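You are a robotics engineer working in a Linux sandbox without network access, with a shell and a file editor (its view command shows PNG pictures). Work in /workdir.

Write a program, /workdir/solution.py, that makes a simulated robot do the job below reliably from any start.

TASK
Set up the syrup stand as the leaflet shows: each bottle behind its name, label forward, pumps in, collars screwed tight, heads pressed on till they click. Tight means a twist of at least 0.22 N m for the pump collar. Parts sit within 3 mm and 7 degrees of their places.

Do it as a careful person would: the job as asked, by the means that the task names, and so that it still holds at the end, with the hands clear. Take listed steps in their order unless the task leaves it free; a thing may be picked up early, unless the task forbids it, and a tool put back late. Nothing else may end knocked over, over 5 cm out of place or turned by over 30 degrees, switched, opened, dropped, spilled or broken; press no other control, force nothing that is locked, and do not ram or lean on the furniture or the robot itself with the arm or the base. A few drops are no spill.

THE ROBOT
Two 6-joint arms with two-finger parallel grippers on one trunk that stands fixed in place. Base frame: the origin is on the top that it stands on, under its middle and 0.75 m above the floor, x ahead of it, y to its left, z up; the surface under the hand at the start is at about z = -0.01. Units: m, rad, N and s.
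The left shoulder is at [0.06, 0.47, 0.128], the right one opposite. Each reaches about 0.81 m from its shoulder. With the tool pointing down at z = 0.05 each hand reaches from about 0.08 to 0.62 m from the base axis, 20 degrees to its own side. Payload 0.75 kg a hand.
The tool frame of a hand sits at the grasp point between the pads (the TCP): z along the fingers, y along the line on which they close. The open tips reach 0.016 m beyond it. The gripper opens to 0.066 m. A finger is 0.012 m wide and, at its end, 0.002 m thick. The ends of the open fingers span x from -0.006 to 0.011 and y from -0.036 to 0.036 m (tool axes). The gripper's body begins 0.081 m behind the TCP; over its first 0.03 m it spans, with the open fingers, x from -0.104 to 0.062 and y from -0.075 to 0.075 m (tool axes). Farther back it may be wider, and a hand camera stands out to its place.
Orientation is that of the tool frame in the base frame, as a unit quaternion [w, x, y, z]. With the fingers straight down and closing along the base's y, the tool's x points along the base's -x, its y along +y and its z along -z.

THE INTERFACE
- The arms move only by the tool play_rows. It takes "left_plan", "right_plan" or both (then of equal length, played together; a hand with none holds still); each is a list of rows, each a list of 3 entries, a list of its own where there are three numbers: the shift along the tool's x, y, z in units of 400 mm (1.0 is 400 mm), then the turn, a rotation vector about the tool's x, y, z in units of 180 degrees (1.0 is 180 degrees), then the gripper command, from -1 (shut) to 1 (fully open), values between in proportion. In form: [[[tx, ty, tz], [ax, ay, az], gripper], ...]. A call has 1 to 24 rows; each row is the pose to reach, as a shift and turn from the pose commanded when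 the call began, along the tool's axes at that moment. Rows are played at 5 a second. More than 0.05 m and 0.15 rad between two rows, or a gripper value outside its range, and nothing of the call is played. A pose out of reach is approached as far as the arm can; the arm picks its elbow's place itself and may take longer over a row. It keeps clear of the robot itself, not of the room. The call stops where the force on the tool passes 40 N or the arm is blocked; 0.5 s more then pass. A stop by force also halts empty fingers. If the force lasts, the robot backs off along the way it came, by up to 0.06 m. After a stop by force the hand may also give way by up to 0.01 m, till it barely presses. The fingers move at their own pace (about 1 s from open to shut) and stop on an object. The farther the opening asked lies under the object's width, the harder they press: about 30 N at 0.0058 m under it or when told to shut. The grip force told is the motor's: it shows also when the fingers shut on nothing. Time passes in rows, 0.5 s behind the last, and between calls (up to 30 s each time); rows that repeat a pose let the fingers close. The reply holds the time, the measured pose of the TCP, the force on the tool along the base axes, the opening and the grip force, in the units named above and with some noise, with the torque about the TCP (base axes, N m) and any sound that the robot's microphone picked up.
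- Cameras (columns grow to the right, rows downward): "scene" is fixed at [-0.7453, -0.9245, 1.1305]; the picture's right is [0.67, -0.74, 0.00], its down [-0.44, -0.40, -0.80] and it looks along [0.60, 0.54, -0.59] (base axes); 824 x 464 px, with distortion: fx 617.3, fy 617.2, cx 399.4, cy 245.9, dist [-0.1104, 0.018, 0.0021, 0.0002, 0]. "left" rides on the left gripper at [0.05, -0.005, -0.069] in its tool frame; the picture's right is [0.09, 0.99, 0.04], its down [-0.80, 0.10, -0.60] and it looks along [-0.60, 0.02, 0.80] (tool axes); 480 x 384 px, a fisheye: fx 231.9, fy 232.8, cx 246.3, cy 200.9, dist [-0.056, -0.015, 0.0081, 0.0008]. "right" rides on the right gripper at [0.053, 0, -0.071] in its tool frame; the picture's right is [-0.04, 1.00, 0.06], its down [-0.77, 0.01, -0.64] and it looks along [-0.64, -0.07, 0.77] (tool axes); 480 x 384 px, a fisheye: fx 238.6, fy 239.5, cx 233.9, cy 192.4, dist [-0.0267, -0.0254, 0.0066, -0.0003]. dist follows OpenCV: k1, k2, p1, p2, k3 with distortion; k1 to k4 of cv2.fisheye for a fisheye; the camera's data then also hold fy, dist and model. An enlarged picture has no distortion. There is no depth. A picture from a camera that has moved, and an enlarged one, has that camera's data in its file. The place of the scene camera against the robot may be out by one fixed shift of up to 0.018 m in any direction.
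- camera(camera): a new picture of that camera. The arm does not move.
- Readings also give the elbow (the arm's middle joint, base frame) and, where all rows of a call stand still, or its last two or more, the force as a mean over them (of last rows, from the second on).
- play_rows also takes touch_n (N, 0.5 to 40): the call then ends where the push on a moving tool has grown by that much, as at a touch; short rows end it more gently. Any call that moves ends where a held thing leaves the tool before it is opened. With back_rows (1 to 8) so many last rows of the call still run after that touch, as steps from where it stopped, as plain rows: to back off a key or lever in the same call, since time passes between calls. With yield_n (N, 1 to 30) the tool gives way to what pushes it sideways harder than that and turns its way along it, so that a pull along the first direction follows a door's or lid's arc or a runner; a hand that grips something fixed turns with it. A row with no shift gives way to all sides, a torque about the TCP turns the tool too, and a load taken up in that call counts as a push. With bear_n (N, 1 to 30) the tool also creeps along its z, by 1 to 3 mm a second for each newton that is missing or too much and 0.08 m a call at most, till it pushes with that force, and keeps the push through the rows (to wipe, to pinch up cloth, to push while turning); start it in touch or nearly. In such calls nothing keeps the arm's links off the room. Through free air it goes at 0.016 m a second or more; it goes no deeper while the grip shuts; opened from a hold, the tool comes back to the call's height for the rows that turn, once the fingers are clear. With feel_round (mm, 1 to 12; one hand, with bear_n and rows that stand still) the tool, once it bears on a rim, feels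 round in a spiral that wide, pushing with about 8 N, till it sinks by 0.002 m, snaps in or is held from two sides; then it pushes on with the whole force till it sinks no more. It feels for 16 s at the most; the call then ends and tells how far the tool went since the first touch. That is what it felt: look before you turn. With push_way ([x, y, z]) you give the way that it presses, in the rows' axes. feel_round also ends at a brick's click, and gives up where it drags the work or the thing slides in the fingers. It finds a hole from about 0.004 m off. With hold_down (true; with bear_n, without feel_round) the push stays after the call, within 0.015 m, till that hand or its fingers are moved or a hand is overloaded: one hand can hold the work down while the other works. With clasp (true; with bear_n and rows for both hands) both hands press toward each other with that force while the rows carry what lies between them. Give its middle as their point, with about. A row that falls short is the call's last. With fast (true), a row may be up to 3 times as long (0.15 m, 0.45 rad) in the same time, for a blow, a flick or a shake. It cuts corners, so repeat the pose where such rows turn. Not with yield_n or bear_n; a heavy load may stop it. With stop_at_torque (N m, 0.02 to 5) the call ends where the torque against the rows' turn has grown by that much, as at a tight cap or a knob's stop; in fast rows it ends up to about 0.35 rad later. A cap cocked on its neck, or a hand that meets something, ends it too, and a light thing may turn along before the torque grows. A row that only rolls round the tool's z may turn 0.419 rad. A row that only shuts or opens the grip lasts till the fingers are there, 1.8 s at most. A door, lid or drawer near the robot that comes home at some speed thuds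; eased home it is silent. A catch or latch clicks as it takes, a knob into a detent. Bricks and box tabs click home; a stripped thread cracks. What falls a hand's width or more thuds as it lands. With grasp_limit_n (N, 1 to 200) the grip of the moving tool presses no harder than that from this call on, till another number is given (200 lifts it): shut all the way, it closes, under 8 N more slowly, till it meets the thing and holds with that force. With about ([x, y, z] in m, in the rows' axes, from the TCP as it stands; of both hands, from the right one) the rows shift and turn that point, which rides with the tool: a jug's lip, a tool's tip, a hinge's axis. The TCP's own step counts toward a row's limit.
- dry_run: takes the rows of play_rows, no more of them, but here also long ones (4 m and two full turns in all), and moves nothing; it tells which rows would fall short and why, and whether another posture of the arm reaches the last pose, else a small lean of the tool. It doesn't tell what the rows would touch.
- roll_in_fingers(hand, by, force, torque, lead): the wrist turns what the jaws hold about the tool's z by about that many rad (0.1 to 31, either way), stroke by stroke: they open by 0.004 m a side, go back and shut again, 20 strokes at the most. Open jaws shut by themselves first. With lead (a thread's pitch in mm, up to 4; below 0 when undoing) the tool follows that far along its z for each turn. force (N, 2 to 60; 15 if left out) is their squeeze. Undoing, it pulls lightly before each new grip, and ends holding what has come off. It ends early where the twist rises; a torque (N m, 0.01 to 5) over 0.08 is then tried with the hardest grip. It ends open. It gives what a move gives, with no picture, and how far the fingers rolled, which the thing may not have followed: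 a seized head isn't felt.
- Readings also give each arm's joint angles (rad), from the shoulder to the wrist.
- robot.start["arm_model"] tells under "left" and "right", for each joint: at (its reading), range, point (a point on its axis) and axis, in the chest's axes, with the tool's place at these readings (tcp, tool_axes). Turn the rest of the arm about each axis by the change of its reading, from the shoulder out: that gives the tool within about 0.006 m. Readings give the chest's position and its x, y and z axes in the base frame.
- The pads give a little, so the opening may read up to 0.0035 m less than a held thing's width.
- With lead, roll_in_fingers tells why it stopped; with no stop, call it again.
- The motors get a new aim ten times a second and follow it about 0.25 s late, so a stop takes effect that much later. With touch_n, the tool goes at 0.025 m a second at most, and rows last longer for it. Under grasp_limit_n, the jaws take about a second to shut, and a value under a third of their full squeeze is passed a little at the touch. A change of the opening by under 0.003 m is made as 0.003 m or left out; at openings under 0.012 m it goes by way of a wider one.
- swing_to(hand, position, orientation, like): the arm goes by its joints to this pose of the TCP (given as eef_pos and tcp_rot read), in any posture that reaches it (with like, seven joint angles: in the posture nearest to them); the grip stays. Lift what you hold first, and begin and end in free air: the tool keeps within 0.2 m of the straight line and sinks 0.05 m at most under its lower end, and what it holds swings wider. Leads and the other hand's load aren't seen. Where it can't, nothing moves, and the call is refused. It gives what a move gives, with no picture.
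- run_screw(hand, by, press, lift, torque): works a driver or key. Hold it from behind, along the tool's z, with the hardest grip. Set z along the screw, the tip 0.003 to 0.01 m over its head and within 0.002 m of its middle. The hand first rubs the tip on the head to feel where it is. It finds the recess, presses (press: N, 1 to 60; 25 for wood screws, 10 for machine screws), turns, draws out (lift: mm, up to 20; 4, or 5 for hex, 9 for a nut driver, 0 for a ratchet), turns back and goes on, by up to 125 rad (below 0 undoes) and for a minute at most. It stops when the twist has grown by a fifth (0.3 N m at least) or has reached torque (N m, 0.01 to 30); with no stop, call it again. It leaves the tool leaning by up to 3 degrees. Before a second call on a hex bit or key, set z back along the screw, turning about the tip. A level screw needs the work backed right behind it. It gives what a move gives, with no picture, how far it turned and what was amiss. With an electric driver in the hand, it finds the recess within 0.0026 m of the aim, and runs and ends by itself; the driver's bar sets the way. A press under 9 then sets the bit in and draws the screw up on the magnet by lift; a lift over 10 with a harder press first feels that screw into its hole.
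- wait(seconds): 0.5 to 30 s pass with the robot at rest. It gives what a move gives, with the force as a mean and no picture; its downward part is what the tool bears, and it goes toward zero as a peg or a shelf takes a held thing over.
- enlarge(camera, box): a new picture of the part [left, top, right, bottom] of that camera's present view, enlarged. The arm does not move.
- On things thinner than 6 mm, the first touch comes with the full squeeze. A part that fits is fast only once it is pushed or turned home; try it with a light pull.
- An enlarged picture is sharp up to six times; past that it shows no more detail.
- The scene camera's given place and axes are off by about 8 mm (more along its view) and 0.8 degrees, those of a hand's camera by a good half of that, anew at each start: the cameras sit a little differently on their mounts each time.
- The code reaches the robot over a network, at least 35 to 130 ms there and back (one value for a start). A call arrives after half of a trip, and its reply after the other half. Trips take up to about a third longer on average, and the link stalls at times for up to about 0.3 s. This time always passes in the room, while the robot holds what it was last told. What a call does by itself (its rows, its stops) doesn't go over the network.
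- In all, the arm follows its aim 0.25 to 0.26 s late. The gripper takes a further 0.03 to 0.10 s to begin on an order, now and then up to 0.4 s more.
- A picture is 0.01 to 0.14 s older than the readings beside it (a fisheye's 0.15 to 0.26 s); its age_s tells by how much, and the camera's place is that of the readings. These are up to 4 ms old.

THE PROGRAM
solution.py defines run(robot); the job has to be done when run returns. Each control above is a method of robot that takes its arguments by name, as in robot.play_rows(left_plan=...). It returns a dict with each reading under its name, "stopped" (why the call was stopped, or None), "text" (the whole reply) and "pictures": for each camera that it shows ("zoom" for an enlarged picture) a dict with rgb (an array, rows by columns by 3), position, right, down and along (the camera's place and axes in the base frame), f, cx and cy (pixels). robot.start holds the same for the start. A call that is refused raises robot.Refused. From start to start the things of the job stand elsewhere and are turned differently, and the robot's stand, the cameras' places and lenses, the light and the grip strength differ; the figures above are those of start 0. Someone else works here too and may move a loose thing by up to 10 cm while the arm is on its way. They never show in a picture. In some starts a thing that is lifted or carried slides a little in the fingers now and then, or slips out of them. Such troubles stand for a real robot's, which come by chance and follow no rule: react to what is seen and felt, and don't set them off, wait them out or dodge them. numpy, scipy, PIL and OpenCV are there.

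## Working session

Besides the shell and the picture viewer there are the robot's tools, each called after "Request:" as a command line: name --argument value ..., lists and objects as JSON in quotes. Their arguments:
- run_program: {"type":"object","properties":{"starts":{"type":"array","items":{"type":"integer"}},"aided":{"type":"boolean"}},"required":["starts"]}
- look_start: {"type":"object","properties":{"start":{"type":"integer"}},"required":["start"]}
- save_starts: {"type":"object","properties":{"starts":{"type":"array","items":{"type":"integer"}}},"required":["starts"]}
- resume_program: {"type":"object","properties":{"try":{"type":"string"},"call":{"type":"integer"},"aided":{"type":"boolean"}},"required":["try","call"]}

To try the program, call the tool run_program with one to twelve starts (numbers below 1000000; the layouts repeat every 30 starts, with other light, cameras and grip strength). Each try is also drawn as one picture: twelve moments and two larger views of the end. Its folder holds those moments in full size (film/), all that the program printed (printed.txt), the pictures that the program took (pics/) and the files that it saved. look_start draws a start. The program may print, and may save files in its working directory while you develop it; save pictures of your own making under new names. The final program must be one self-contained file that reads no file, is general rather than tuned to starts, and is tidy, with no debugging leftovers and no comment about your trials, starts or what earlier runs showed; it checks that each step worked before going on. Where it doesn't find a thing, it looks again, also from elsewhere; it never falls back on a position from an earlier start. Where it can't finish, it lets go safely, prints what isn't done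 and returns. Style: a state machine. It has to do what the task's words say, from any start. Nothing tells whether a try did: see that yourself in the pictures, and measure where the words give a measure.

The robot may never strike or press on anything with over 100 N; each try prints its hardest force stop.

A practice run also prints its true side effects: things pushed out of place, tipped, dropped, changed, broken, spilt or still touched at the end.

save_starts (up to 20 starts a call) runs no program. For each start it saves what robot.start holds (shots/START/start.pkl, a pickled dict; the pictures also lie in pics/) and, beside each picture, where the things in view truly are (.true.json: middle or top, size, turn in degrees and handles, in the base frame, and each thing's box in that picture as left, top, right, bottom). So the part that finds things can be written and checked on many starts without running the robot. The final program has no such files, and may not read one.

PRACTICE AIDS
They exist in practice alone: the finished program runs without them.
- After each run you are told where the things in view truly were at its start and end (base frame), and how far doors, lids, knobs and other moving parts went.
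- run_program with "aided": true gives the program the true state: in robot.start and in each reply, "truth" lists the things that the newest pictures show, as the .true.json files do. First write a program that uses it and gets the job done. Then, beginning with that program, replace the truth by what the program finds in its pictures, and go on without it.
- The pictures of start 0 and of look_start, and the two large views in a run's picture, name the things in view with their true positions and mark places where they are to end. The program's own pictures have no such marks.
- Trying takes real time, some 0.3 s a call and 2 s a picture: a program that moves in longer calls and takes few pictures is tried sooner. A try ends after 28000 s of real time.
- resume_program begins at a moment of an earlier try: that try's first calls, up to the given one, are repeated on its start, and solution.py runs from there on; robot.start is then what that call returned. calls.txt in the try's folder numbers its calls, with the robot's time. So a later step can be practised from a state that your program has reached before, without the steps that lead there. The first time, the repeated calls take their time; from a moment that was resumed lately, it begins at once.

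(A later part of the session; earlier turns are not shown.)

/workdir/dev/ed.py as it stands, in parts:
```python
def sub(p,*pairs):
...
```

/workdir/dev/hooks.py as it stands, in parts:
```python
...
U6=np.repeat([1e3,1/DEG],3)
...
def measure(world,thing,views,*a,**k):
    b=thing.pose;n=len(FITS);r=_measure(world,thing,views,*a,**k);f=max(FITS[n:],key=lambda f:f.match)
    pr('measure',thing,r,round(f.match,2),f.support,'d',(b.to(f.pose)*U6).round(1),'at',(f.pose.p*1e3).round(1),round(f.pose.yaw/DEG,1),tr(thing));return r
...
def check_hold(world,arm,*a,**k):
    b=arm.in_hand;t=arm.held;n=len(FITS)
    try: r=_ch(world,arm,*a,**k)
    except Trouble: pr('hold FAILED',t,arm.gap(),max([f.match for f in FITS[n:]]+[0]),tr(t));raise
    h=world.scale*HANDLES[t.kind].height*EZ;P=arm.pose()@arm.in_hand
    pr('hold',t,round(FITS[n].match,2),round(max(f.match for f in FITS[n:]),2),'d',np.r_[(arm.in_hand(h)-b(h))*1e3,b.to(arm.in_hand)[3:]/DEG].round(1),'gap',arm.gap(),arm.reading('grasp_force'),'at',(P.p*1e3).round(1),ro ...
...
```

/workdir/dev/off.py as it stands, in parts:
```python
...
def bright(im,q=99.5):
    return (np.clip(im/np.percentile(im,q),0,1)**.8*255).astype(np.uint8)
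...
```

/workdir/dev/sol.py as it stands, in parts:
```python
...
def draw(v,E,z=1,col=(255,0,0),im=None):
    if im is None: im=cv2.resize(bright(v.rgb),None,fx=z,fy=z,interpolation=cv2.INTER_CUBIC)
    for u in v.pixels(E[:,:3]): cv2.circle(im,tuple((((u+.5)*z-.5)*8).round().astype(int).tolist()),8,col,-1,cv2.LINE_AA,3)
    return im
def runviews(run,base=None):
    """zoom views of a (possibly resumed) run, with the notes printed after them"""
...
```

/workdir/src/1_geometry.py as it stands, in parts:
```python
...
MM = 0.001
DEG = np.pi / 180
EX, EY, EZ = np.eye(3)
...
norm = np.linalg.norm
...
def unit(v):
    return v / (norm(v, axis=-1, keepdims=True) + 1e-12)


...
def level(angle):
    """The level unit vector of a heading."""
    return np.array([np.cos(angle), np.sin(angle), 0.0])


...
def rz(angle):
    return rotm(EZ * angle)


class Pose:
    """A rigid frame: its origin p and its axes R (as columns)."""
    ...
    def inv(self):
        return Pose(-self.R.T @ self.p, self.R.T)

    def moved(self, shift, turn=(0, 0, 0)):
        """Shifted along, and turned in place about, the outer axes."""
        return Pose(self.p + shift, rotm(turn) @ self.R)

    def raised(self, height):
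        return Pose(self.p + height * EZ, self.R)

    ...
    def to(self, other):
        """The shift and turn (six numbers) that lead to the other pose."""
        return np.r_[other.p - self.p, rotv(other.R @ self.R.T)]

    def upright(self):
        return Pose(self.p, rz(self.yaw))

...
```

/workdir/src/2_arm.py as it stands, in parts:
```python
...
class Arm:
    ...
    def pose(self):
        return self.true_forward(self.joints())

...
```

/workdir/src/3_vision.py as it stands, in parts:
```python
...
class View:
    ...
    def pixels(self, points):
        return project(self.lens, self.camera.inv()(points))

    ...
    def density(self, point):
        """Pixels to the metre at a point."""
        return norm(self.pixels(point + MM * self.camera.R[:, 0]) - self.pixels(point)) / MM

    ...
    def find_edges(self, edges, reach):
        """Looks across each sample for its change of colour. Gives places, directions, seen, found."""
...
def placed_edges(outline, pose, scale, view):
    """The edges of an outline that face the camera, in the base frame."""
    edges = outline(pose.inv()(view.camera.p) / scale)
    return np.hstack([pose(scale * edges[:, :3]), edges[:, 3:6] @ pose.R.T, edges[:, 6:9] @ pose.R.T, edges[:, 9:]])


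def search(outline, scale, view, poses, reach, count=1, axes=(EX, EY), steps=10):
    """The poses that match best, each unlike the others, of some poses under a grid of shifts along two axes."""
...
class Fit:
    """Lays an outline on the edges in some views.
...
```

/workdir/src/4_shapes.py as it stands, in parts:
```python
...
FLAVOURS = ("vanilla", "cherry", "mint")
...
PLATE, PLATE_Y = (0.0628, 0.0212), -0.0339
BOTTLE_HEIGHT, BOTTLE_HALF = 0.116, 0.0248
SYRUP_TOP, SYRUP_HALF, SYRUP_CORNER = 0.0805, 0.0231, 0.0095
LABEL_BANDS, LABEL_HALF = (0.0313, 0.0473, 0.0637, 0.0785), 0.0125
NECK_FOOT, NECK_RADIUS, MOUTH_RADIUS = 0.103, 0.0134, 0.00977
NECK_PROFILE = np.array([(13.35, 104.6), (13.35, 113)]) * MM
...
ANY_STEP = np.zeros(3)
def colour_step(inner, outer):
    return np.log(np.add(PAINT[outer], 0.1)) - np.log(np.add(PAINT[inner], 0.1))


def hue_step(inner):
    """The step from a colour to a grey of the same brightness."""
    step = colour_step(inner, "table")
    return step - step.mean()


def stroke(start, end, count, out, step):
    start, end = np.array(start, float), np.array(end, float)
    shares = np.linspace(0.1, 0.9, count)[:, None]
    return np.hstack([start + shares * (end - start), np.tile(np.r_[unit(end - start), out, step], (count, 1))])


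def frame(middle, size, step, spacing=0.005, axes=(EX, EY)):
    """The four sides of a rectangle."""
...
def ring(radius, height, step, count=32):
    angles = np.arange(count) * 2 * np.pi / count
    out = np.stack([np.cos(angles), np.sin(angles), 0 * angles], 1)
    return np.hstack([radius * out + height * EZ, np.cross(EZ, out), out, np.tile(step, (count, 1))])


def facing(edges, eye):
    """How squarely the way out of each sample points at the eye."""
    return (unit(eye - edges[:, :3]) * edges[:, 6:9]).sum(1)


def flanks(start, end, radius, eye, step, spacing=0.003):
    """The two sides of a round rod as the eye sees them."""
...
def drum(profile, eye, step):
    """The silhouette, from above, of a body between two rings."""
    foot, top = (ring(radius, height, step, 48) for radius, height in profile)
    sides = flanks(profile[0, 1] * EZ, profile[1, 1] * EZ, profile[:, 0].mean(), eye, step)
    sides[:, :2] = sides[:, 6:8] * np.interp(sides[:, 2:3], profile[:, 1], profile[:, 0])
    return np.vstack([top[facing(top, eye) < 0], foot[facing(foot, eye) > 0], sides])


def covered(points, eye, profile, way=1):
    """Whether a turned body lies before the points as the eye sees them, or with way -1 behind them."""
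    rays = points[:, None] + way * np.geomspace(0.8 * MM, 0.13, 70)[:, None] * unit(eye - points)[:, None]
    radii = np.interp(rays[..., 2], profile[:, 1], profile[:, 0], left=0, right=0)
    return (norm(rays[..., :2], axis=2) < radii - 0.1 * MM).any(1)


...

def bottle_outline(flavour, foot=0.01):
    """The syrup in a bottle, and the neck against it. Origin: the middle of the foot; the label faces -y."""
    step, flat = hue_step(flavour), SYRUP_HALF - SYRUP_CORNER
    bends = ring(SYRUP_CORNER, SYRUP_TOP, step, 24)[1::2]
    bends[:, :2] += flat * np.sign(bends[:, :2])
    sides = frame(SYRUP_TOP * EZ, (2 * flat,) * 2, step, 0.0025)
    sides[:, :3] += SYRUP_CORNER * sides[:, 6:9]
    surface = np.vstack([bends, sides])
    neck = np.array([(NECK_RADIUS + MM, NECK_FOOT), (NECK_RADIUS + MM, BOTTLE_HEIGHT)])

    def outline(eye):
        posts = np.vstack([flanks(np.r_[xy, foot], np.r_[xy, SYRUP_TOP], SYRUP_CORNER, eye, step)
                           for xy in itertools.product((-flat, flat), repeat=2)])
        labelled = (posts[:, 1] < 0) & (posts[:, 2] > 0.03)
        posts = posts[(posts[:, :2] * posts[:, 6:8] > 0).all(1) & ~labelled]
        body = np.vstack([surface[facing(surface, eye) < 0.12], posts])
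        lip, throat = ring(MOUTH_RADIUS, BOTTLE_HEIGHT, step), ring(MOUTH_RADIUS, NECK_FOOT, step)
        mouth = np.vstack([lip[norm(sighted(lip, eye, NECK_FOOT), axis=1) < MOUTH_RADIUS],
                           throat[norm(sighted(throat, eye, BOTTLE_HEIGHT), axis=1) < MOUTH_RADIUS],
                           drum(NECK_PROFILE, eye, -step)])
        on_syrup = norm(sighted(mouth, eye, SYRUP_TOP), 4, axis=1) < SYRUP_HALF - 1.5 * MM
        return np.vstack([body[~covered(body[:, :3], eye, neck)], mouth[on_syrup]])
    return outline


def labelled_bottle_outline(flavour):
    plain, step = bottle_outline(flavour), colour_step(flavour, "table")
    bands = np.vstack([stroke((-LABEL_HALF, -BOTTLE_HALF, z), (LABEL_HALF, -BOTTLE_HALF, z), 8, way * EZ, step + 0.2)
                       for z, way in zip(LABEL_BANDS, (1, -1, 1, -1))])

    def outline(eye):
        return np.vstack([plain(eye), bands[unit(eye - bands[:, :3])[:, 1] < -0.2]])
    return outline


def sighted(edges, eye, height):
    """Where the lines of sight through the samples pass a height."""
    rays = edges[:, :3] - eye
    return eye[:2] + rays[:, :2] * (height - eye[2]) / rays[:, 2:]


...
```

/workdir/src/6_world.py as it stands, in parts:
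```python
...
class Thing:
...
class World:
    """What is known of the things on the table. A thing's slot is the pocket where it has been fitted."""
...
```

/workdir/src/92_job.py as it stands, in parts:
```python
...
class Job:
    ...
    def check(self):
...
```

View /workdir/tmp/a.png

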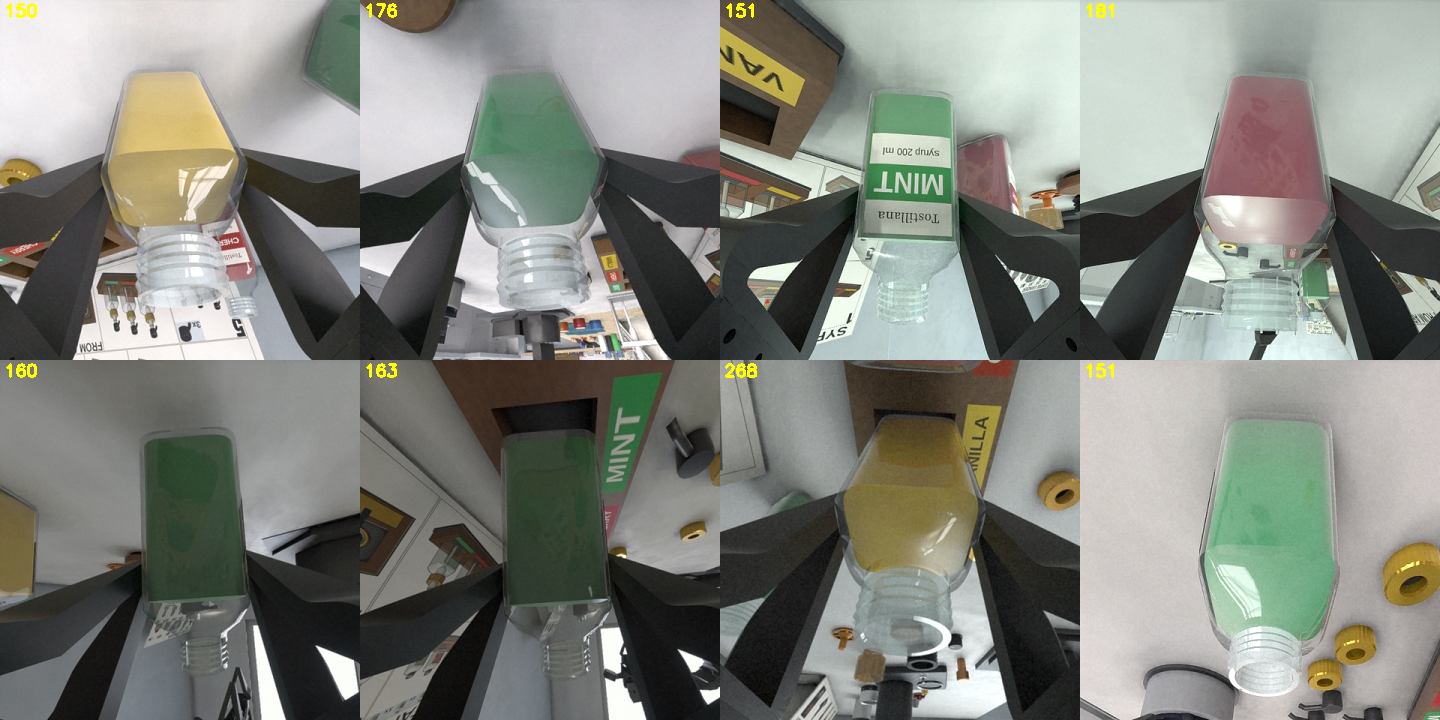

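```bash
cd /workdir && cat tmp/s30.py; cat > tmp/b1.py <<'EOF'
"""collect all bottle views (measure/hold) with truth, cache"""
import sys,re;sys.path.insert(0,'/workdir/dev')
from sol import *
import os
out=[]
for run in sorted(glob.glob('runs/02[89]_*')+glob.glob('runs/03*_*')):
    if not os.path.exists(run+'/check.pkl'): continue
    try: V,c=runviews(run)
    except Exception as e: print(run,e);continue
    for n,v in V.items():
        if 'bottle' in v.note[:30]:
            fl=[f for f in FLAVOURS if f in v.note[:30]][0]
            print(run[5:],n,v.note[:40])
EOF
python3 tmp/b1.py | awk '{print $1,$3}' | sort | uniq -c; python3 - <<'EOF'
import sys;sys.path.insert(0,'/workdir/dev')
from sol import *
V,c=runviews('runs/031_start34');print([t for t in V[176].truth if 'mint' in t['name']],c['scale'])
EOF
```

```text
import sys,time;sys.path.insert(0,'/workdir/dev')
from sol import *
import sol
for run in sorted(glob.glob('runs/028*')+glob.glob('runs/01[23]*')):
    L,P=loadrun(run);link,A=fake(L)
    w=World();C=Calibration(w,list(A.values()))
    p=[p for p in P if p['n']>0][0];v=mkview(link,A,p)
    print(run[5:],[(''.join(x[0] for x in o),round(f.match,2),f.support) for g,o in spot_stand(v) for f in [C.fit(v,g,o,.012)]])
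# slid bottle
V,c=runviews('runs/028_start32');C=pickle.load(open('runs/028_start32/check.pkl','rb'))[182]
w=World();w.scale=c['scale'];t=Thing('bottle',Pose(),'vanilla');w.things=[t]
for n in (182,185):
    v=V[n];arm=v.arm;arm.held=t;arm.in_hand=Pose(*C['arms'][0]['in_hand']);arm.empty=lambda:False
    sol.close_view=lambda *a:v
    t0=time.time();print(check_hold(w,arm),(v.tool@arm.in_hand).p*1e3,(v.tool@arm.in_hand).tilt/DEG,time.time()-t0)
      8 028_start31 hold
     14 028_start31 measure
     17 028_start32 hold
     14 028_start32 measure
      6 028_start33 hold
     32 028_start33 measure
      6 031_start30 hold
     12 031_start30 measure
      9 031_start34 hold
     13 031_start34 measure
     18 031_start35 measure
      9 031_start36 hold
     31 031_start36 measure
      9 031_start37 hold
     14 031_start37 measure
     17 031_start38 hold
     12 031_start38 measure
      1 runs/028_start30 iterable
[{'name': 'mint syrup bottle', 'centre': [0.351, 0.305, 0.071], 'size': [0.05, 0.05, 0.118], 'yaw': -113.0, 'tilt': 0, 'foot_top_z': [0.012, 0.13]}] 1.020221021139907
```

```bash
cd /workdir && cat > tmp/b1.py <<'EOF'
"""collect all bottle views (measure/hold) with truth, cache in tmp/bviews.pkl"""
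import sys,re;sys.path.insert(0,'/workdir/dev')
from sol import *
import os
out=[]
for run in sorted(glob.glob('runs/02[89]_*')+glob.glob('runs/03*_*')):
    if not os.path.exists(run+'/check.pkl'): continue
    try: V,c=runviews(run)
    except Exception as e: continue
    for n,v in V.items():
        if 'bottle' in v.note[:30]:
            fl=[f for f in FLAVOURS if f in v.note[:30]][0]
            T=[t for t in v.truth or [] if fl+' syrup' in t['name']]
            if not T: continue
            t=T[0];v.arm=None;v.rgb=v.rgb.astype(np.uint8)
            out.append(dict(run=run[5:],n=n,view=v,flavour=fl,scale=c['scale'],hold=v.note.startswith('hold'),t=t,note=v.note))
pickle.dump(out,open('tmp/bviews.pkl','wb'));print(len(out))
EOF
python3 tmp/b1.py; cat > tmp/bl.py <<'EOF'
import sys;sys.path.insert(0,'/workdir/dev')
from sol import *
import sol,__main__
D=pickle.load(open('tmp/bviews.pkl','rb'))
for d in D:
    d['view'].rgb=d['view'].rgb.astype(np.float32);t=d['t'];d['pose']=Pose([*t['centre'][:2],t['centre'][2]-d['scale']*BOTTLE_HEIGHT/2],rz(t['yaw']*DEG))
def get(run,n): return [d for d in D if d['run'].endswith(run) and d['n']==n][0]
EOF
cat > tmp/b2.py <<'EOF'
from bl import *
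ims=[]
for r,n in (('34',176),('37',181),('38',163),('36',268),('35',151),('37',151)):
    d=get(r,n);v=d['view']
    ims.append(cv2.resize(bright(v.rgb),None,fx=1.5,fy=1.5,interpolation=cv2.INTER_CUBIC)[80:680,150:570])
cv2.imwrite('tmp/a.png',np.vstack([np.hstack(ims[:3]),np.hstack(ims[3:])])[...,::-1])
EOF
python3 tmp/b2.py
```

```text
241
```

View /workdir/tmp/a.png

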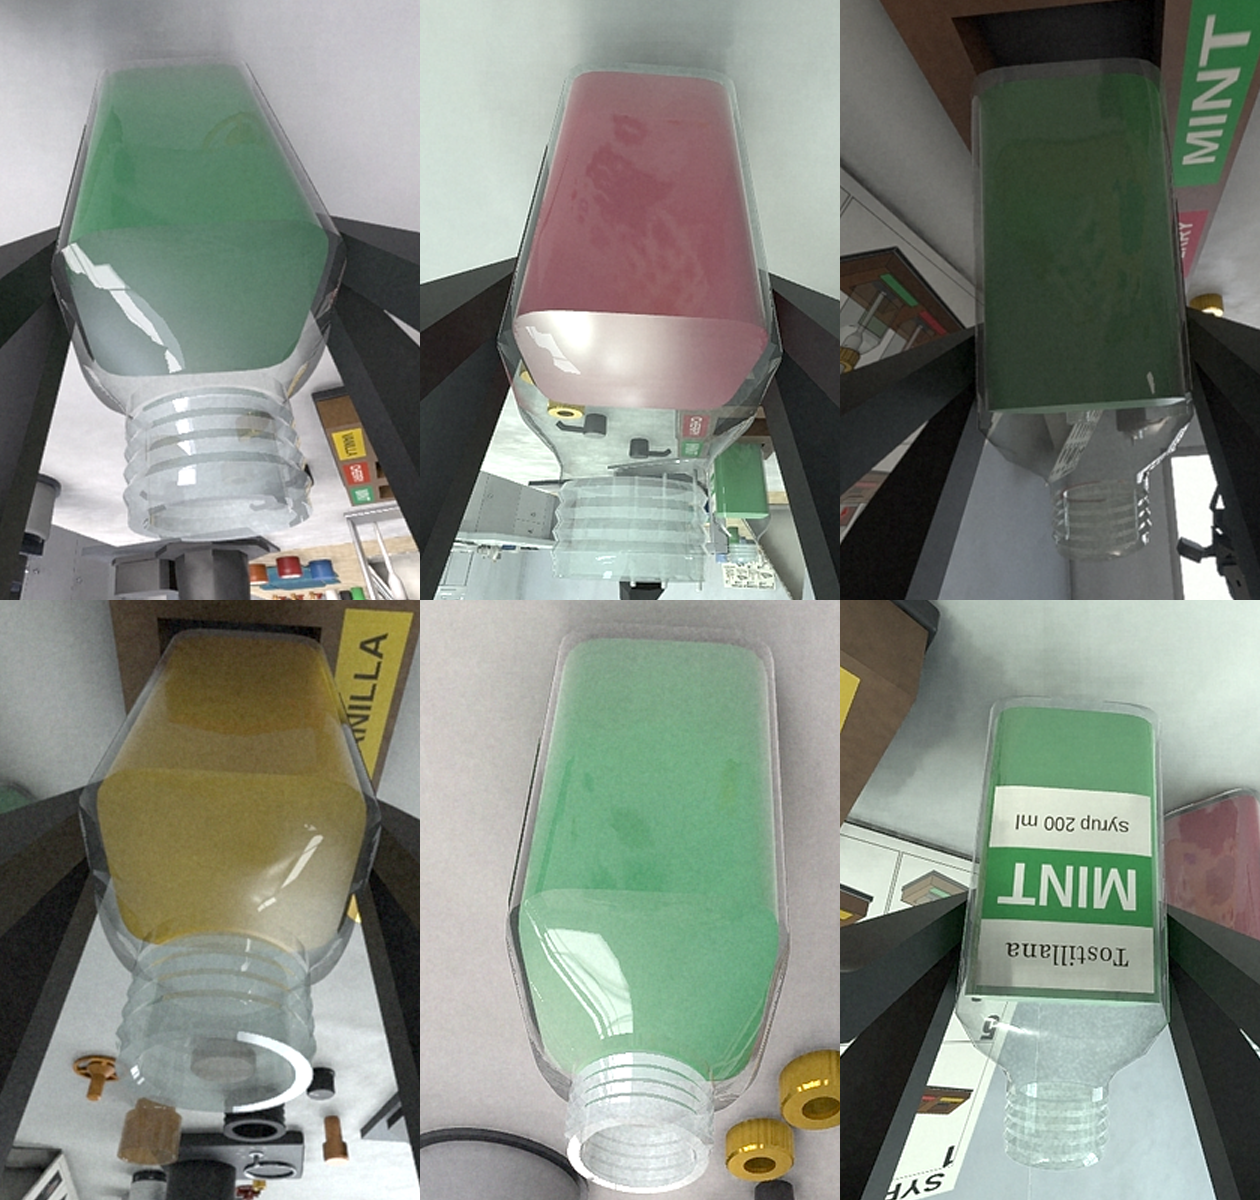

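```bash
cd /workdir && cat > tmp/b3.py <<'EOF'
from bl import *
from multiprocessing import Pool
P=dict(foot=.005,gh=.0248,gc=.0098,gfoot=.002,top=SYRUP_TOP,sh=SYRUP_HALF,sc=SYRUP_CORNER,rim=.0122,H=BOTTLE_HEIGHT)
for a in sys.argv[1:]: k,v=a.split('=');P[k]=float(v)*MM
def rsq(half,corner,z,step):
    flat=half-corner
    bends=ring(corner,z,step,24)[1::2];bends[:,:2]+=flat*np.sign(bends[:,:2])
    sides=frame(z*EZ,(2*flat,)*2,step,.0025);sides[:,:3]+=corner*sides[:,6:9]
    return np.vstack([bends,sides])
def posts(half,corner,z0,z1,eye,step):
    flat=half-corner
    p=np.vstack([flanks(np.r_[xy,z0],np.r_[xy,z1],corner,eye,step) for xy in itertools.product((-flat,flat),repeat=2)])
    return p[(p[:,:2]*p[:,6:8]>0).all(1)]
neck=np.array([(NECK_RADIUS+MM,NECK_FOOT),(NECK_RADIUS+MM,BOTTLE_HEIGHT)])
def groups(fl,eye):
    step=hue_step(fl);G={}
    s=rsq(P['sh'],P['sc'],P['top'],step);G['far']=s[facing(s,eye)<.12]
    s=rsq(P['sh'],P['sc'],P['top'],ANY_STEP);G['near']=s[facing(s,eye)>.2];G['farany']=s[facing(s,eye)<.12]
    s=rsq(P['sh'],P['sc'],P['foot'],step);G['foot']=s[facing(s,eye)>.15]
    s=rsq(P['gh'],P['gc'],P['gfoot'],ANY_STEP);G['gfoot']=s[facing(s,eye)>.15]
    p=posts(P['sh'],P['sc'],.008,P['top'],eye,step);G['post']=p[~((p[:,1]<0)&(p[:,2]>.03))]
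    G['gpost']=posts(P['gh'],P['gc'],.003,.082,eye,ANY_STEP)
    for k in G: G[k]=G[k][~covered(G[k][:,:3],eye,neck)]
    lip,throat=ring(MOUTH_RADIUS,P['H'],step),ring(MOUTH_RADIUS,NECK_FOOT,step)
    mouth=np.vstack([lip[norm(sighted(lip,eye,NECK_FOOT),axis=1)<MOUTH_RADIUS],throat[norm(sighted(throat,eye,BOTTLE_HEIGHT),axis=1)<MOUTH_RADIUS],drum(NECK_PROFILE,eye,-step)])
    G['mouth']=mouth[norm(sighted(mouth,eye,SYRUP_TOP),4,axis=1)<SYRUP_HALF-1.5*MM]
    G['lip']=ring(MOUTH_RADIUS,P['H'],ANY_STEP,20);G['rim']=ring(P['rim'],P['H'],ANY_STEP,20)
    st=colour_step(fl,'table')
    b=np.vstack([stroke((-LABEL_HALF,-BOTTLE_HALF,z),(LABEL_HALF,-BOTTLE_HALF,z),8,way*EZ,st+.2) for z,way in zip(LABEL_BANDS,(1,-1,1,-1))])
    G['band']=b[unit(eye-b[:,:3])[:,1]<-.2]
    return G
def one(i):
    d=D[i];v=d['view'];k=d['scale']
    if d['t']['tilt']>1 or (abs(d['pose'].p[2]-.005)<.02 and any('pump' in t['name'] and norm(np.subtract(t['centre'],d['t']['centre'])[:2])<.02 for t in v.truth)): return None
    ol=lambda eye:np.vstack([e for g,e in groups(d['flavour'],eye).items() if g!='farany'])
    gs=search(ol,k,v,[d['pose'].raised(z) for z in(-.002,0,.002)],.008,3)
    f=max((Fit(ol,k,[v],g,[.01,.01,.003,.5*DEG,.5*DEG,2*DEG],1.5*MM) for g in gs),key=lambda f:f.match)
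    R={}
    for g in groups(d['flavour'],f.pose.inv()(v.camera.p)/k):
        e=placed_edges(lambda eye:groups(d['flavour'],eye)[g],f.pose,k,v)
        if len(e)<3: continue
        den=np.array([v.density(p) for p in e[:,:3]]);pix=max(2.5,.55*MM*v.density(f.pose.p))
        at,n,seen,found=v.find_edges(e,pix);m=((at-v.pixels(e[:,:3]))*n).sum(1)
        at2,n,s2,f2=v.find_edges(e,2*pix);m2=((at2-v.pixels(e[:,:3]))*n).sum(1)/den*1e3
        if seen.sum()>3: R[g]=((found&(abs(m)<.45*pix)).sum()/seen.sum(),np.median(m2[f2]) if f2.sum()>2 else np.nan,found.sum()/seen.sum())
    return i,f.match,R,norm(v.camera.p-d['pose'](.06*EZ)),f.pose
with Pool(8) as p: res=[r for r in p.map(one,range(len(D))) if r]
pickle.dump({r[0]:r[4] for r in res},open('tmp/bposes.pkl','wb'))
for name,sel in(('hold',lambda r:D[r[0]]['hold']),('close',lambda r:not D[r[0]]['hold'] and r[3]<.22),('far',lambda r:not D[r[0]]['hold'] and r[3]>=.22)):
    S=[r for r in res if sel(r)];print(name,len(S),'match',np.percentile([r[1] for r in S],[0,10,50]))
    for g in 'far farany near foot gfoot post gpost mouth lip rim band'.split():
        A=np.array([r[2][g] for r in S if g in r[2]])
        if len(A): print('  %-7s n %3d on %s found %s resid %s'%(g,len(A),np.percentile(A[:,0],[10,50]),np.percentile(A[:,2],[10,50]),np.nanpercentile(A[:,1],[10,50,90])))
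EOF
nproc; time python3 tmp/b3.py
```

```text
2
hold 68 match [0.42 0.46 0.63]
  far     n  68 on [0.04 0.43] found [0.27 0.65] resid [-0.51 -0.08  0.19]
  farany  n  68 on [0.19 0.43] found [1. 1.] resid [-1.36 -0.32  0.08]
  near    n  68 on [0.53 1.  ] found [0.92 1.  ] resid [-0.1   0.01  0.03]
  foot    n  68 on [0.  0.5] found [0.   0.93] resid [-0.06  0.2   0.95]
  gfoot   n  67 on [0.33 0.81] found [0.94 1.  ] resid [-2.44 -0.13  0.02]
  post    n  68 on [0.   0.76] found [0.15 0.84] resid [-0.22 -0.06  0.17]
  gpost   n  68 on [0.72 0.89] found [1. 1.] resid [-0.17  0.02  0.13]
  mouth   n  16 on [0.   0.45] found [0.77 1.  ] resid [0.06 0.42 0.73]
  lip     n  68 on [0.25 0.53] found [0.95 1.  ] resid [-0.1   0.18  0.64]
  rim     n  68 on [0.25 0.47] found [0.93 1.  ] resid [-0.33  0.    0.46]
  band    n   5 on [0.26 0.62] found [0.72 1.  ] resid [-0.08  0.04  0.12]
close 62 match [0.54 0.58 0.67]
  far     n  62 on [0.46 0.85] found [0.57 1.  ] resid [-0.05  0.01  0.1 ]
  farany  n  62 on [0.48 0.88] found [1. 1.] resid [-0.15  0.    0.12]
  near    n  61 on [0.58 0.86] found [1. 1.] resid [-0.15  0.02  0.12]
  foot    n  46 on [0. 0.] found [0. 0.] resid [-0.65  0.06  0.12]
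  gfoot   n  43 on [0.34 0.92] found [1. 1.] resid [-0.68 -0.01  0.05]
  post    n  59 on [0.   0.11] found [0.   0.11] resid [-0.42 -0.12  0.22]
  gpost   n  62 on [0.46 0.84] found [1. 1.] resid [-0.43 -0.06  0.04]
  mouth   n  59 on [0.43 1.  ] found [0.85 1.  ] resid [-0.04 -0.01  0.29]
  lip     n  62 on [0.45 0.7 ] found [1. 1.] resid [-0.02  0.03  0.34]
  rim     n  62 on [0.2 0.4] found [0.95 1.  ] resid [-0.05  0.23  0.48]
  band    n   5 on [0.67 0.75] found [1. 1.] resid [0.02 0.03 0.05]
far 63 match [0.47 0.65 0.69]
  far     n  63 on [0.8  0.96] found [1. 1.] resid [-0.07  0.01  0.11]
  farany  n  63 on [0.8  0.93] found [1. 1.] resid [-0.09  0.04  0.24]
  near    n  63 on [0.5  0.92] found [0.95 1.  ] resid [0.01 0.09 0.48]
  foot    n  63 on [0.   0.21] found [0.   0.42] resid [-0.15 -0.02  0.36]
  gfoot   n  63 on [0.29 0.68] found [1. 1.] resid [-0.9  -0.26 -0.01]
  post    n  63 on [0.   0.35] found [0.05 0.44] resid [-0.9  -0.02  0.26]
  gpost   n  63 on [0.5  0.77] found [1. 1.] resid [-0.92 -0.18 -0.03]
  mouth   n  63 on [0.96 1.  ] found [1. 1.] resid [-0.06 -0.02  0.01]
  lip     n  63 on [0.56 0.75] found [1. 1.] resid [-0.02  0.04  0.18]
  rim     n  63 on [0.3  0.45] found [0.95 1.  ] resid [-0.75  0.05  0.5 ]
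  band    n  37 on [0.75 1.  ] found [1. 1.] resid [0.01 0.06 0.1 ]
real	0m29.065s
user	0m52.021s
sys	0m3.482s
```

```bash
cd /workdir && python3 - <<'EOF'
s=open('tmp/b3.py').read()
s=s.replace("found.sum()/seen.sum())\n","found.sum()/seen.sum(),np.degrees(np.arcsin(unit(v.camera.p-e[:,:3].mean(0))[2])))\n")
s=s[:s.index("for name,sel")]+'''
for g in 'far farany near foot gfoot post gpost mouth lip band'.split():
    A=np.array([r[2][g] for r in res if g in r[2]]);o=[]
    for lo in range(-10,90,10):
        B=A[(A[:,3]>=lo)&(A[:,3]<lo+10)]
        o.append('%3d:%2d %.2f/%.2f %+.1f'%(lo,len(B),*np.percentile(B[:,0],[10,50]),np.nanmedian(B[:,1])) if len(B)>1 else '')
    print('%-6s'%g,' |'.join(x for x in o if x))
'''
open('tmp/b3.py','w').write(s)
EOF
python3 -W ignore tmp/b3.py | ./sq 250
```

```text
far -10: 3 .00/.00 -.1 | 0:14 .02/.39 -.0 | 10: 5 .47/.86 -.0 | 20:16 .20/.35 -.1 | 30:17 .04/.33 +.0 | 40:53 .41/.87 -.0 | 50:62 .80/.94 +.0 | 60:22 .67/.89 +.0
farany -10: 3 .01/.03 -1.6 | 0:14 .20/.38 -1.1 | 10: 5 .47/.89 -.0 | 20:16 .24/.45 -.3 | 30:17 .20/.67 -.0 | 40:53 .25/.85 -.0 | 50:62 .68/.93 +.0 | 60:22 .62/.89 -.0
near -10: 3 1.00/1.00 -.0 | 0:14 1.00/1.00 +.0 | 20: 5 .65/.91 +.0 | 30: 9 .91/1.00 +.0 | 40:18 .37/.71 -.0 | 50:96 .55/.88 +.0 | 60:28 .54/.83 +.0 | 70:19 .63/1.00 +.1
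foot 40:10 .00/.25 +.1 | 50: 7 .00/.00 +.9 | 60:93 .00/.40 +.0 | 70:63 .00/.00 +.1 | 80: 4 .00/.00 +nan
gfoot 40: 5 .20/.38 -.6 | 50:12 .40/.81 -.1 | 60:91 .29/.64 -.3 | 70:63 .57/.93 -.0 | 80: 2 1.00/1.00 +.0
post 20: 4 .73/.86 +.0 | 30:13 .59/.89 -.0 | 40: 9 .39/.67 -.2 | 50:73 .00/.44 -.1 | 60:63 .00/.08 -.1 | 70:27 .10/.20 +.1
gpost 20: 8 .64/.89 +.0 | 30: 9 .72/.74 +.1 | 40: 6 .80/.87 -.0 | 50:82 .50/.79 -.1 | 60:59 .49/.89 -.0 | 70:28 .71/.83 -.0
mouth 30:23 .00/.42 +.3 | 40:55 .66/1.00 -.0 | 50:46 1.00/1.00 -.0 | 60:14 1.00/1.00 -.0
lip -10:14 .22/.57 -.1 | 0: 7 .24/.45 +.1 | 10:18 .30/.50 +.3 | 20:23 .27/.60 +.1 | 30:11 .55/.60 +.3 | 40:75 .45/.70 +.1 | 50:23 .70/.85 +.0 | 60: 5 .97/1.00 +.0
band 20: 2 .32/.45 +.0 | 50:42 .75/1.00 +.1
```

```bash
cd /workdir && cat dev/ed.py && cp src/4_shapes.py tmp/4_old.py && python3 - <<'EOF'
import sys;sys.path.insert(0,'dev')
from ed import sub
sub('src/4_shapes.py',(('def bottle_outline(flavour, foot=0.01):','def labelled_bottle_outline'),'''def rounded_square(half, corner, height, step):
    bends = ring(corner, height, step, 24)[1::2]
    bends[:, :2] += (half - corner) * np.sign(bends[:, :2])
    sides = frame(height * EZ, (2 * (half - corner),) * 2, step, 0.0025)
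    sides[:, :3] += corner * sides[:, 6:9]
    return np.vstack([bends, sides])


def corner_flanks(half, corner, low, high, eye, step):
    """The two sides of an upright body with a rounded square for its section."""
    edges = np.vstack([flanks(np.r_[xy, low], np.r_[xy, high], corner, eye, step)
                       for xy in itertools.product((corner - half, half - corner), repeat=2)])
    return edges[(edges[:, :2] * edges[:, 6:8] > 0).all(1)]


def from_above(edges, eye):
    return unit(eye - edges[:, :3])[:, 2] > 0.68


def bottle_outline(flavour):
    """The glass, and the syrup where it isn't seen at a glancing angle. Origin: the middle of the foot; the label faces -y."""
    step = hue_step(flavour)
    foot = rounded_square(BOTTLE_HALF, BOTTLE_CORNER, BOTTLE_WALL[0], ANY_STEP)
    near, far = (rounded_square(SYRUP_HALF, SYRUP_CORNER, SYRUP_TOP, colours) for colours in (ANY_STEP, step))
    lip, throat = ring(MOUTH_RADIUS, BOTTLE_HEIGHT, step), ring(MOUTH_RADIUS, NECK_FOOT, step)
    neck = np.array([(NECK_RADIUS + MM, NECK_FOOT), (NECK_RADIUS + MM, BOTTLE_HEIGHT)])

    def outline(eye):
        sides = corner_flanks(SYRUP_HALF, SYRUP_CORNER, 0.008, SYRUP_TOP, eye, step)
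        labelled = (sides[:, 1] < 0) & (sides[:, 2] > LABEL_BANDS[0])
        body = np.vstack([corner_flanks(BOTTLE_HALF, BOTTLE_CORNER, *BOTTLE_WALL, eye, ANY_STEP), foot[facing(foot, eye) > 0.15],
                          sides[~labelled & ~from_above(sides, eye)], near[facing(near, eye) > 0.2],
                          far[(facing(far, eye) < 0.12) & from_above(far, eye)]])
        mouth = np.vstack([lip[norm(sighted(lip, eye, NECK_FOOT), axis=1) < MOUTH_RADIUS],
                           throat[norm(sighted(throat, eye, BOTTLE_HEIGHT), axis=1) < MOUTH_RADIUS],
                           drum(NECK_PROFILE, eye, -step)])
        on_syrup = norm(sighted(mouth, eye, SYRUP_TOP), 4, axis=1) < SYRUP_HALF - 1.5 * MM
        return np.vstack([body[~covered(body[:, :3], eye, neck)], mouth[on_syrup & from_above(mouth, eye)]])
    return outline


'''),('BOTTLE_HEIGHT, BOTTLE_HALF = 0.116, 0.0248','BOTTLE_HEIGHT, BOTTLE_HALF, BOTTLE_CORNER, BOTTLE_WALL = 0.116, 0.0248, 0.0098, (0.0024, 0.082)'))
EOF
cat > tmp/b4.py <<'EOF'
from bl import *
from multiprocessing import Pool
BP=pickle.load(open('tmp/bposes.pkl','rb'))
def one(i):
    d=D[i];v=d['view'];k=d['scale'];rng=np.random.default_rng(i)
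    w=World();w.scale=k;ref=BP.get(i,d['pose']);res=[]
    far=norm(v.camera.p-ref(.06*EZ))>.22
    fits=[];f0=Fit.__init__
    def ff(s,*a,**kk): f0(s,*a,**kk);fits.append(s)
    Fit.__init__=ff
    for dist,tw in((.006,5),(.025,20)):
        t=Thing('bottle',ref.upright().moved(dist*level(rng.uniform(0,6.3)),EZ*rng.uniform(-1,1)*(40 if far else tw)*DEG),d['flavour']);w.things=[] if far else [t];fits.clear()
        if d['hold']:
            if dist>.01: res.append((0,np.zeros(6)));continue
            t.pose=ref.moved(v.tool.R[:,0]*rng.uniform(-.003,.003)+EZ*rng.uniform(-.003,.003),v.tool.R[:,1]*rng.uniform(-2,2)*DEG)
            arm=types.SimpleNamespace(held=t,in_hand=v.tool.inv()@t.pose,empty=lambda:False);sol.close_view=lambda *a:v
            try: check_hold(w,arm)
            except Trouble: pass
            t.pose=v.tool@arm.in_hand
        else: measure(w,t,v,.012,(44 if far else 8)*DEG)
        f=max(fits,key=lambda f:f.match);res.append((f.match,ref.to(t.pose if d['hold'] else f.pose)*U6))
    Fit.__init__=f0
    return i,'hold' if d['hold'] else 'far' if far else 'close',res
with Pool(2) as p: R=p.map(one,range(len(D)))
for kind in('hold','close','far'):
    S=[r for r in R if r[1]==kind]
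    print(kind,len(S),'true',np.percentile([r[2][0][0] for r in S],[0,5,20,50]),'false',np.percentile([r[2][1][0] for r in S],[50,80,95,100]),'err',np.percentile(abs(np.array([r[2][0][1] for r in S if r[0] in BP])),90,axis=0))
    for r in S:
        d=D[r[0]];m,e=r[2][0]
        if m<.68 or (r[0] in BP and (norm(e[:3])>2.5 or abs(e[5])>2)): print('   ',d['run'],d['n'],r[0] in BP,round(m,2),e.round(1),d['note'][:30])
EOF
time python3 -W ignore tmp/b4.py | ./sq
```

```text
def sub(p,*pairs):
    p='/workdir/'+p;s=open(p).read()
    for a,b in pairs:
        if isinstance(a,tuple):
            i=s.index(a[0]);j=s.index(a[1],i) if a[1] else len(s);s=s[:i]+b+s[j:]
        else:
            assert s.count(a)==1,(p,a,s.count(a));s=s.replace(a,b)
    open(p,'w').write(s)
hold 81 true [.64 .67 .73 .83] false [. . . .] err [2.24 3.51 6.04 2.11 .9 .09]
 028_start31 186 True .68 [.3 1.2 -6.9 2.1 -.6 -.] hold vanilla bottle [np.float6
 028_start31 212 True .71 [-.7 -.1 -5.1 1.5 2.9 -.] hold mint bottle [(0
 028_start31 239 True .98 [1.8 2.9 -10.2 -1.8 -.6 .1] hold mint bottle [(0
 028_start32 153 True .82 [-4.6 .7 -4.9 -.3 -2.4 -.] hold mint bottle [(1
 028_start32 182 True .82 [-1.7 .3 1.9 .4 1.6 .] hold vanilla bottle [np.float6
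 028_start32 185 True .78 [-.1 -1.5 2.2 -1.6 .1 -.] hold vanilla bottle [np.float6
 028_start32 197 True .9 [-.9 -2.5 -2.4 -.8 -.1 .] hold vanilla bottle [np.float6
 028_start32 212 True .71 [-. -.8 -5.8 2.9 . -.] hold vanilla bottle [np.float6
 028_start32 222 True .74 [-.7 -3.6 .2 -2.3 .4 .2] hold vanilla bottle [np.float6
 028_start32 253 True .87 [-1. -2.4 1.2 -.6 -. -.] hold vanilla bottle [np.float6
 028_start32 314 True .83 [-.1 -.8 4.8 -1. . .1] hold vanilla bottle [np.float6
 028_start32 346 True .76 [-.5 -2.2 1.2 -3.9 .2 .] hold vanilla bottle [np.float6
 028_start32 378 True .9 [-.8 -1.2 4.4 1.2 -.2 .] hold vanilla bottle [np.float6
 028_start32 413 False .67 [.4 6.5 -7. 9.2 -.6 .] hold vanilla bottle [np.float6
 028_start32 472 True .8 [-1.5 -3.5 -5.9 -.5 .5 .] hold cherry bottle [.5, .3, 
 028_start33 193 True .8 [1.9 -4.4 -4.1 1.5 .8 -.1] hold cherry bottle [
 028_start33 195 True .71 [.2 -.1 4.8 -.3 -.2 .] hold cherry bottle [
 028_start33 219 True .75 [-.5 -1.2 3.7 -1.4 .5 -.] hold vanilla bottle [np.float6
 031_start30 176 False .65 [.2 -.3 .9 -2. .5 .1] hold cherry bottle .9 .93 d 
 031_start30 202 True 1.0 [-2.9 -3.4 -4.9 .3 -.6 -.] hold vanilla bottle .85 .85 
 031_start34 250 True .93 [-.1 -.8 -2.8 -.9 . -.1] hold FAILED mint bottle .0501
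 031_start34 269 True .95 [-.3 -.8 -2.5 -1.1 .3 -.] hold FAILED mint bottle .0501
 031_start34 288 True .91 [-1.8 -5. -7.5 .3 .1 .] hold FAILED mint bottle .0501
 031_start36 234 True .9 [-.9 -5. -6.3 .8 -.1 .] hold cherry bottle .89 .89 d
 031_start36 272 True .86 [2.8 -3.6 -9.4 .6 .3 -.] hold vanilla bottle .83 .83 
 031_start36 291 True 1.0 [2.7 -3.1 -7.3 .2 .2 .] hold vanilla bottle .83 .83 
 031_start36 318 True 1.0 [2.7 -3.2 -7.2 .1 .2 -.] hold vanilla bottle .7 .77 d
 031_start37 153 False .64 [7.5 -2.5 2. -2.9 -7.5 -.1] hold mint bottle .58 .82 d [
 031_start37 181 True .91 [-3.1 -2.6 -1.9 -.1 .5 .1] hold FAILED cherry bottle .04
 031_start37 217 True .88 [-1.2 -1.7 2. -2.1 1.4 .1] hold FAILED cherry bottle .04
 031_start37 234 True .81 [-2.3 -4.2 -5.9 2.3 -.8 .1] hold FAILED cherry bottle .04
 031_start37 270 True .82 [-2.2 -4.2 -5.9 2.2 -.7 .1] hold FAILED cherry bottle .04
 031_start37 288 True .84 [-1.2 -1.6 1.9 -1.9 1.4 .1] hold FAILED cherry bottle .04
 031_start38 163 False .64 [1.1 7.3 -34.8 -3.8 .9 .1] hold FAILED mint bottle .0486
 031_start38 189 False .68 [1.1 9.6 -15.8 -1.2 -.1 .1] hold FAILED mint bottle .0486
 031_start38 221 False .67 [3.5 7.1 .3 -4. 2.2 .] hold mint bottle .58 .64 d [
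 031_start38 307 True .71 [-2.2 -1.9 -.5 -.9 1. -.] hold mint bottle .69 .71 d [
close 69 true [. . .73 .86] false [.26 .46 .59 .66] err [.57 1.65 1.51 .51 .55 .62]
 028_start31 146 True .66 [1.5 1. -.8 .7 -1.2 -.1] measure cherry bottle True .6
 028_start33 316 False .0 [-17.3 -.5 . . . -3.8] measure vanilla bottle False 0
 028_start33 328 False .0 [-12.4 -9.4 . . . -12.8] measure vanilla bottle False 0
 028_start33 341 False .0 [-6. -3.4 . . . -4.5] measure vanilla bottle False 0
 028_start33 353 False .0 [-12.6 -9.4 . . . -4.] measure vanilla bottle False 0
 028_start33 365 False .0 [-16.4 -7.5 . . . -11.2] measure vanilla bottle False 0
 028_start33 378 False .0 [-10.4 2.4 . . . -6.] measure vanilla bottle False 0
 028_start33 391 False .0 [-16.2 .9 . . . -6.2] measure vanilla bottle False 0
 031_start30 137 True .73 [-.4 -7. 1.7 1.1 .1 -2.] measure mint bottle True .71 
 031_start30 164 True .88 [.8 -5.8 1.5 -1.2 .5 13.1] measure mint bottle True .83 
 031_start35 151 True .71 [-.3 -1.7 2. .2 -.9 -.6] measure mint bottle False .52
 031_start35 165 True .65 [.3 .1 -1. .4 -.3 1.2] measure mint bottle False .53
 031_start35 172 True .74 [-.3 -1.9 2.1 -.1 -.7 -.3] measure mint bottle False .49
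 031_start35 179 True .72 [-.4 -1.8 1.9 -. -.6 -.5] measure mint bottle False .51
 031_start35 193 True .8 [.2 -1.8 -3. 2. -1.5 .3] measure mint bottle False .47
 031_start37 142 True .65 [. .1 -.3 .1 .2 .3] measure mint bottle True .68 
 031_start38 234 True .62 [-1.3 -.6 1.5 -.5 .3 4.9] measure mint bottle True .7 3
far 91 true [. . .6 .85] false [.31 .38 .46 .66] err [1.03 1.02 1.26 .29 .39 .38]
 028_start31 116 True .62 [1.9 1.1 -1.6 1.1 -.6 -5.2] measure vanilla bottle True .
 028_start33 124 True .51 [-.1 -.2 -3.3 1. -.5 -1.] measure mint bottle False .16
 031_start35 115 True .91 [-.8 .2 .6 .4 .2 3.6] measure vanilla bottle True .
 031_start36 110 True .65 [1. .6 -.9 .4 -.2 2.7] measure vanilla bottle True .
 031_start36 328 False .37 [-2.5 -.8 2.1 -.1 .1 -19.4] measure vanilla bottle False 0
 031_start36 330 False .39 [4.9 12.9 -2.5 .1 .3 68.8] measure vanilla bottle False 0
 031_start36 333 False .0 [-6.5 -.9 . . . -43.5] measure vanilla bottle False 0
 031_start36 335 False .0 [-6.7 -6.2 . . . -17.4] measure vanilla bottle False 0
 031_start36 337 False .0 [-17.5 -5.8 . . . -41.9] measure vanilla bottle False 0
 031_start36 339 False .0 [-6.9 -6.6 . . . -72.2] measure vanilla bottle False 0
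 031_start36 341 False .0 [-18. -3. . . . -58.9] measure vanilla bottle False 0
 031_start36 343 False .0 [-11.5 -9.4 . . . -80.3] measure vanilla bottle False 0
 031_start36 345 False .0 [-6.7 -6.3 . . . -8.8] measure vanilla bottle False 0
 031_start36 347 False .6 [2.1 -5.1 . -. . 36.8] measure vanilla bottle False 0
 031_start36 359 False .4 [-.1 -1.5 -1.2 -.1 .5 -.5] measure vanilla bottle False 0
 031_start36 361 False .37 [-.3 8.6 .8 .1 -.2 -15.1] measure vanilla bottle False 0
 031_start36 364 False .0 [-6.2 -5.1 . . . -11.8] measure vanilla bottle False 0
 031_start36 366 False .0 [-6. -2.8 . . . -37.3] measure vanilla bottle False 0
 031_start36 368 False .0 [-10.9 2.5 . . . -41.1] measure vanilla bottle False 0
 031_start36 370 False .0 [-17.7 -5.2 . . . -33.2] measure vanilla bottle False 0
 031_start36 419 False .35 [-1.1 -1.9 1.4 -.3 -. -.4] measure vanilla bottle False 0
 031_start36 421 False .35 [2.6 14.7 -2.8 .3 .2 -12.4] measure vanilla bottle False 0
real	1m26.346s
user	2m13.712s
sys	0m28.224s
```

```bash
cd /workdir && cat > tmp/b5.py <<'EOF'
from bl import *
BP=pickle.load(open('tmp/bposes.pkl','rb'))
ims=[]
for r,n in (('31',239),('30',202),('36',291),('36',234)):
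    d=get(r,n);v=d['view'];i=D.index(d) if 0 else [j for j,x in enumerate(D) if x is d][0]
    print(r,n,d['pose'].to(BP[i])*U6,d['note'][:120])
    im=draw(v,placed_edges(labelled_bottle_outline(d['flavour']),BP[i],d['scale'],v),z=2)
    ims.append(im[150:800,240:760])
cv2.imwrite('tmp/a.png',np.hstack(ims[:3])[...,::-1])
E=np.array([D[i]['pose'].to(p)*U6 for i,p in BP.items() if D[i]['hold']]);print(np.sort(E[:,2]).round(1))
E=np.array([D[i]['pose'].to(p)*U6 for i,p in BP.items() if not D[i]['hold']]);print(np.sort(E[:,2]).round(1))
EOF
python3 -W ignore tmp/b5.py | ./sq 900
```

```text
31 239 [-2.03 3.77 2.28 .3 .58 .2] hold mint bottle [(.17), (.2), (.19)] d [. . . . . .] gap .0498 33.0 at [102. 
30 202 [3.24 -1.57 .5 -.15 .34 -.24] hold vanilla bottle .85 .85 d [1. .1 -.4 -.4 -1.1 .2] gap .0479 32.6 at [171.6 129.9 7.7] -137.5 1.6 ([.16
36 291 [.29 -.08 2.02 -.2 -.46 -.04] hold vanilla bottle .83 .83 d [-.6 -.4 . .2 -.6 -.1] gap .0493 26.2 at [381.7 308.8 9.6] 134.9 .8 ([.381
36 234 [-1.9 1.11 -.01 .2 .09 -.06] hold cherry bottle .89 .89 d [-.5 -.3 .9 -. .1 .] gap .0493 25.8 at [138.2 109.6 7.6] -94.8 .4 ([.14, 
[-1.8 -1.5 -.2 -.2 -.1 -. .1 .1 .1 .2 .2 .3 .3 .3 .4 .4 .4 .4 .5 .5 .5 .5 .6 .6 .8 1.3 1.3 1.4 1.4 1.7 1.7 1.7 1.8 1.8 1.9 1.9 1.9 1.9 2. 2. 2. 2. 2.1
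 2.2 2.2 2.2 2.3 2.3 2.4 2.4 2.4 2.4 2.4 2.4 2.4 2.4 2.4 2.5 2.6 2.6 2.6 2.6 2.6 2.6 2.7 2.7 2.7 2.9]
[-1.2 -.7 -.6 -.6 -.5 -.5 -.4 -.3 -.3 -.3 -.3 -.2 -.2 -.2 -.2 -.2 -.1 -.1 . .1 .1 .1 .1 .1 .2 .2 .2 .2 .2 .2 .2 .3 .3 .3 .3 .3 .4 .4 .4 .4 .4 .4 .5
 .5 .5 .5 .5 .6 .6 .6 .6 .7 .7 .7 .7 .8 .8 .9 .9 .9 1. 1. 1.1 1.1 1.2 1.2 1.2 1.2 1.3 1.3 1.4 1.4 1.4 1.4 1.4 1.5 1.5 1.6 1.6 1.6 1.7 1.7 1.7 1.8 1.9 1.9
 1.9 2. 2. 2.2 2.2 2.2 2.2 2.3 2.3 2.4 2.4 2.4 2.4 2.5 2.5 2.5 2.5 2.6 2.6 2.6 2.6 2.6 2.6 2.7 2.7 2.7 2.8 2.8 2.8 2.8 2.8 2.8 3. 3.2 3.4 3.4 3.6 3.8 4.3]
```

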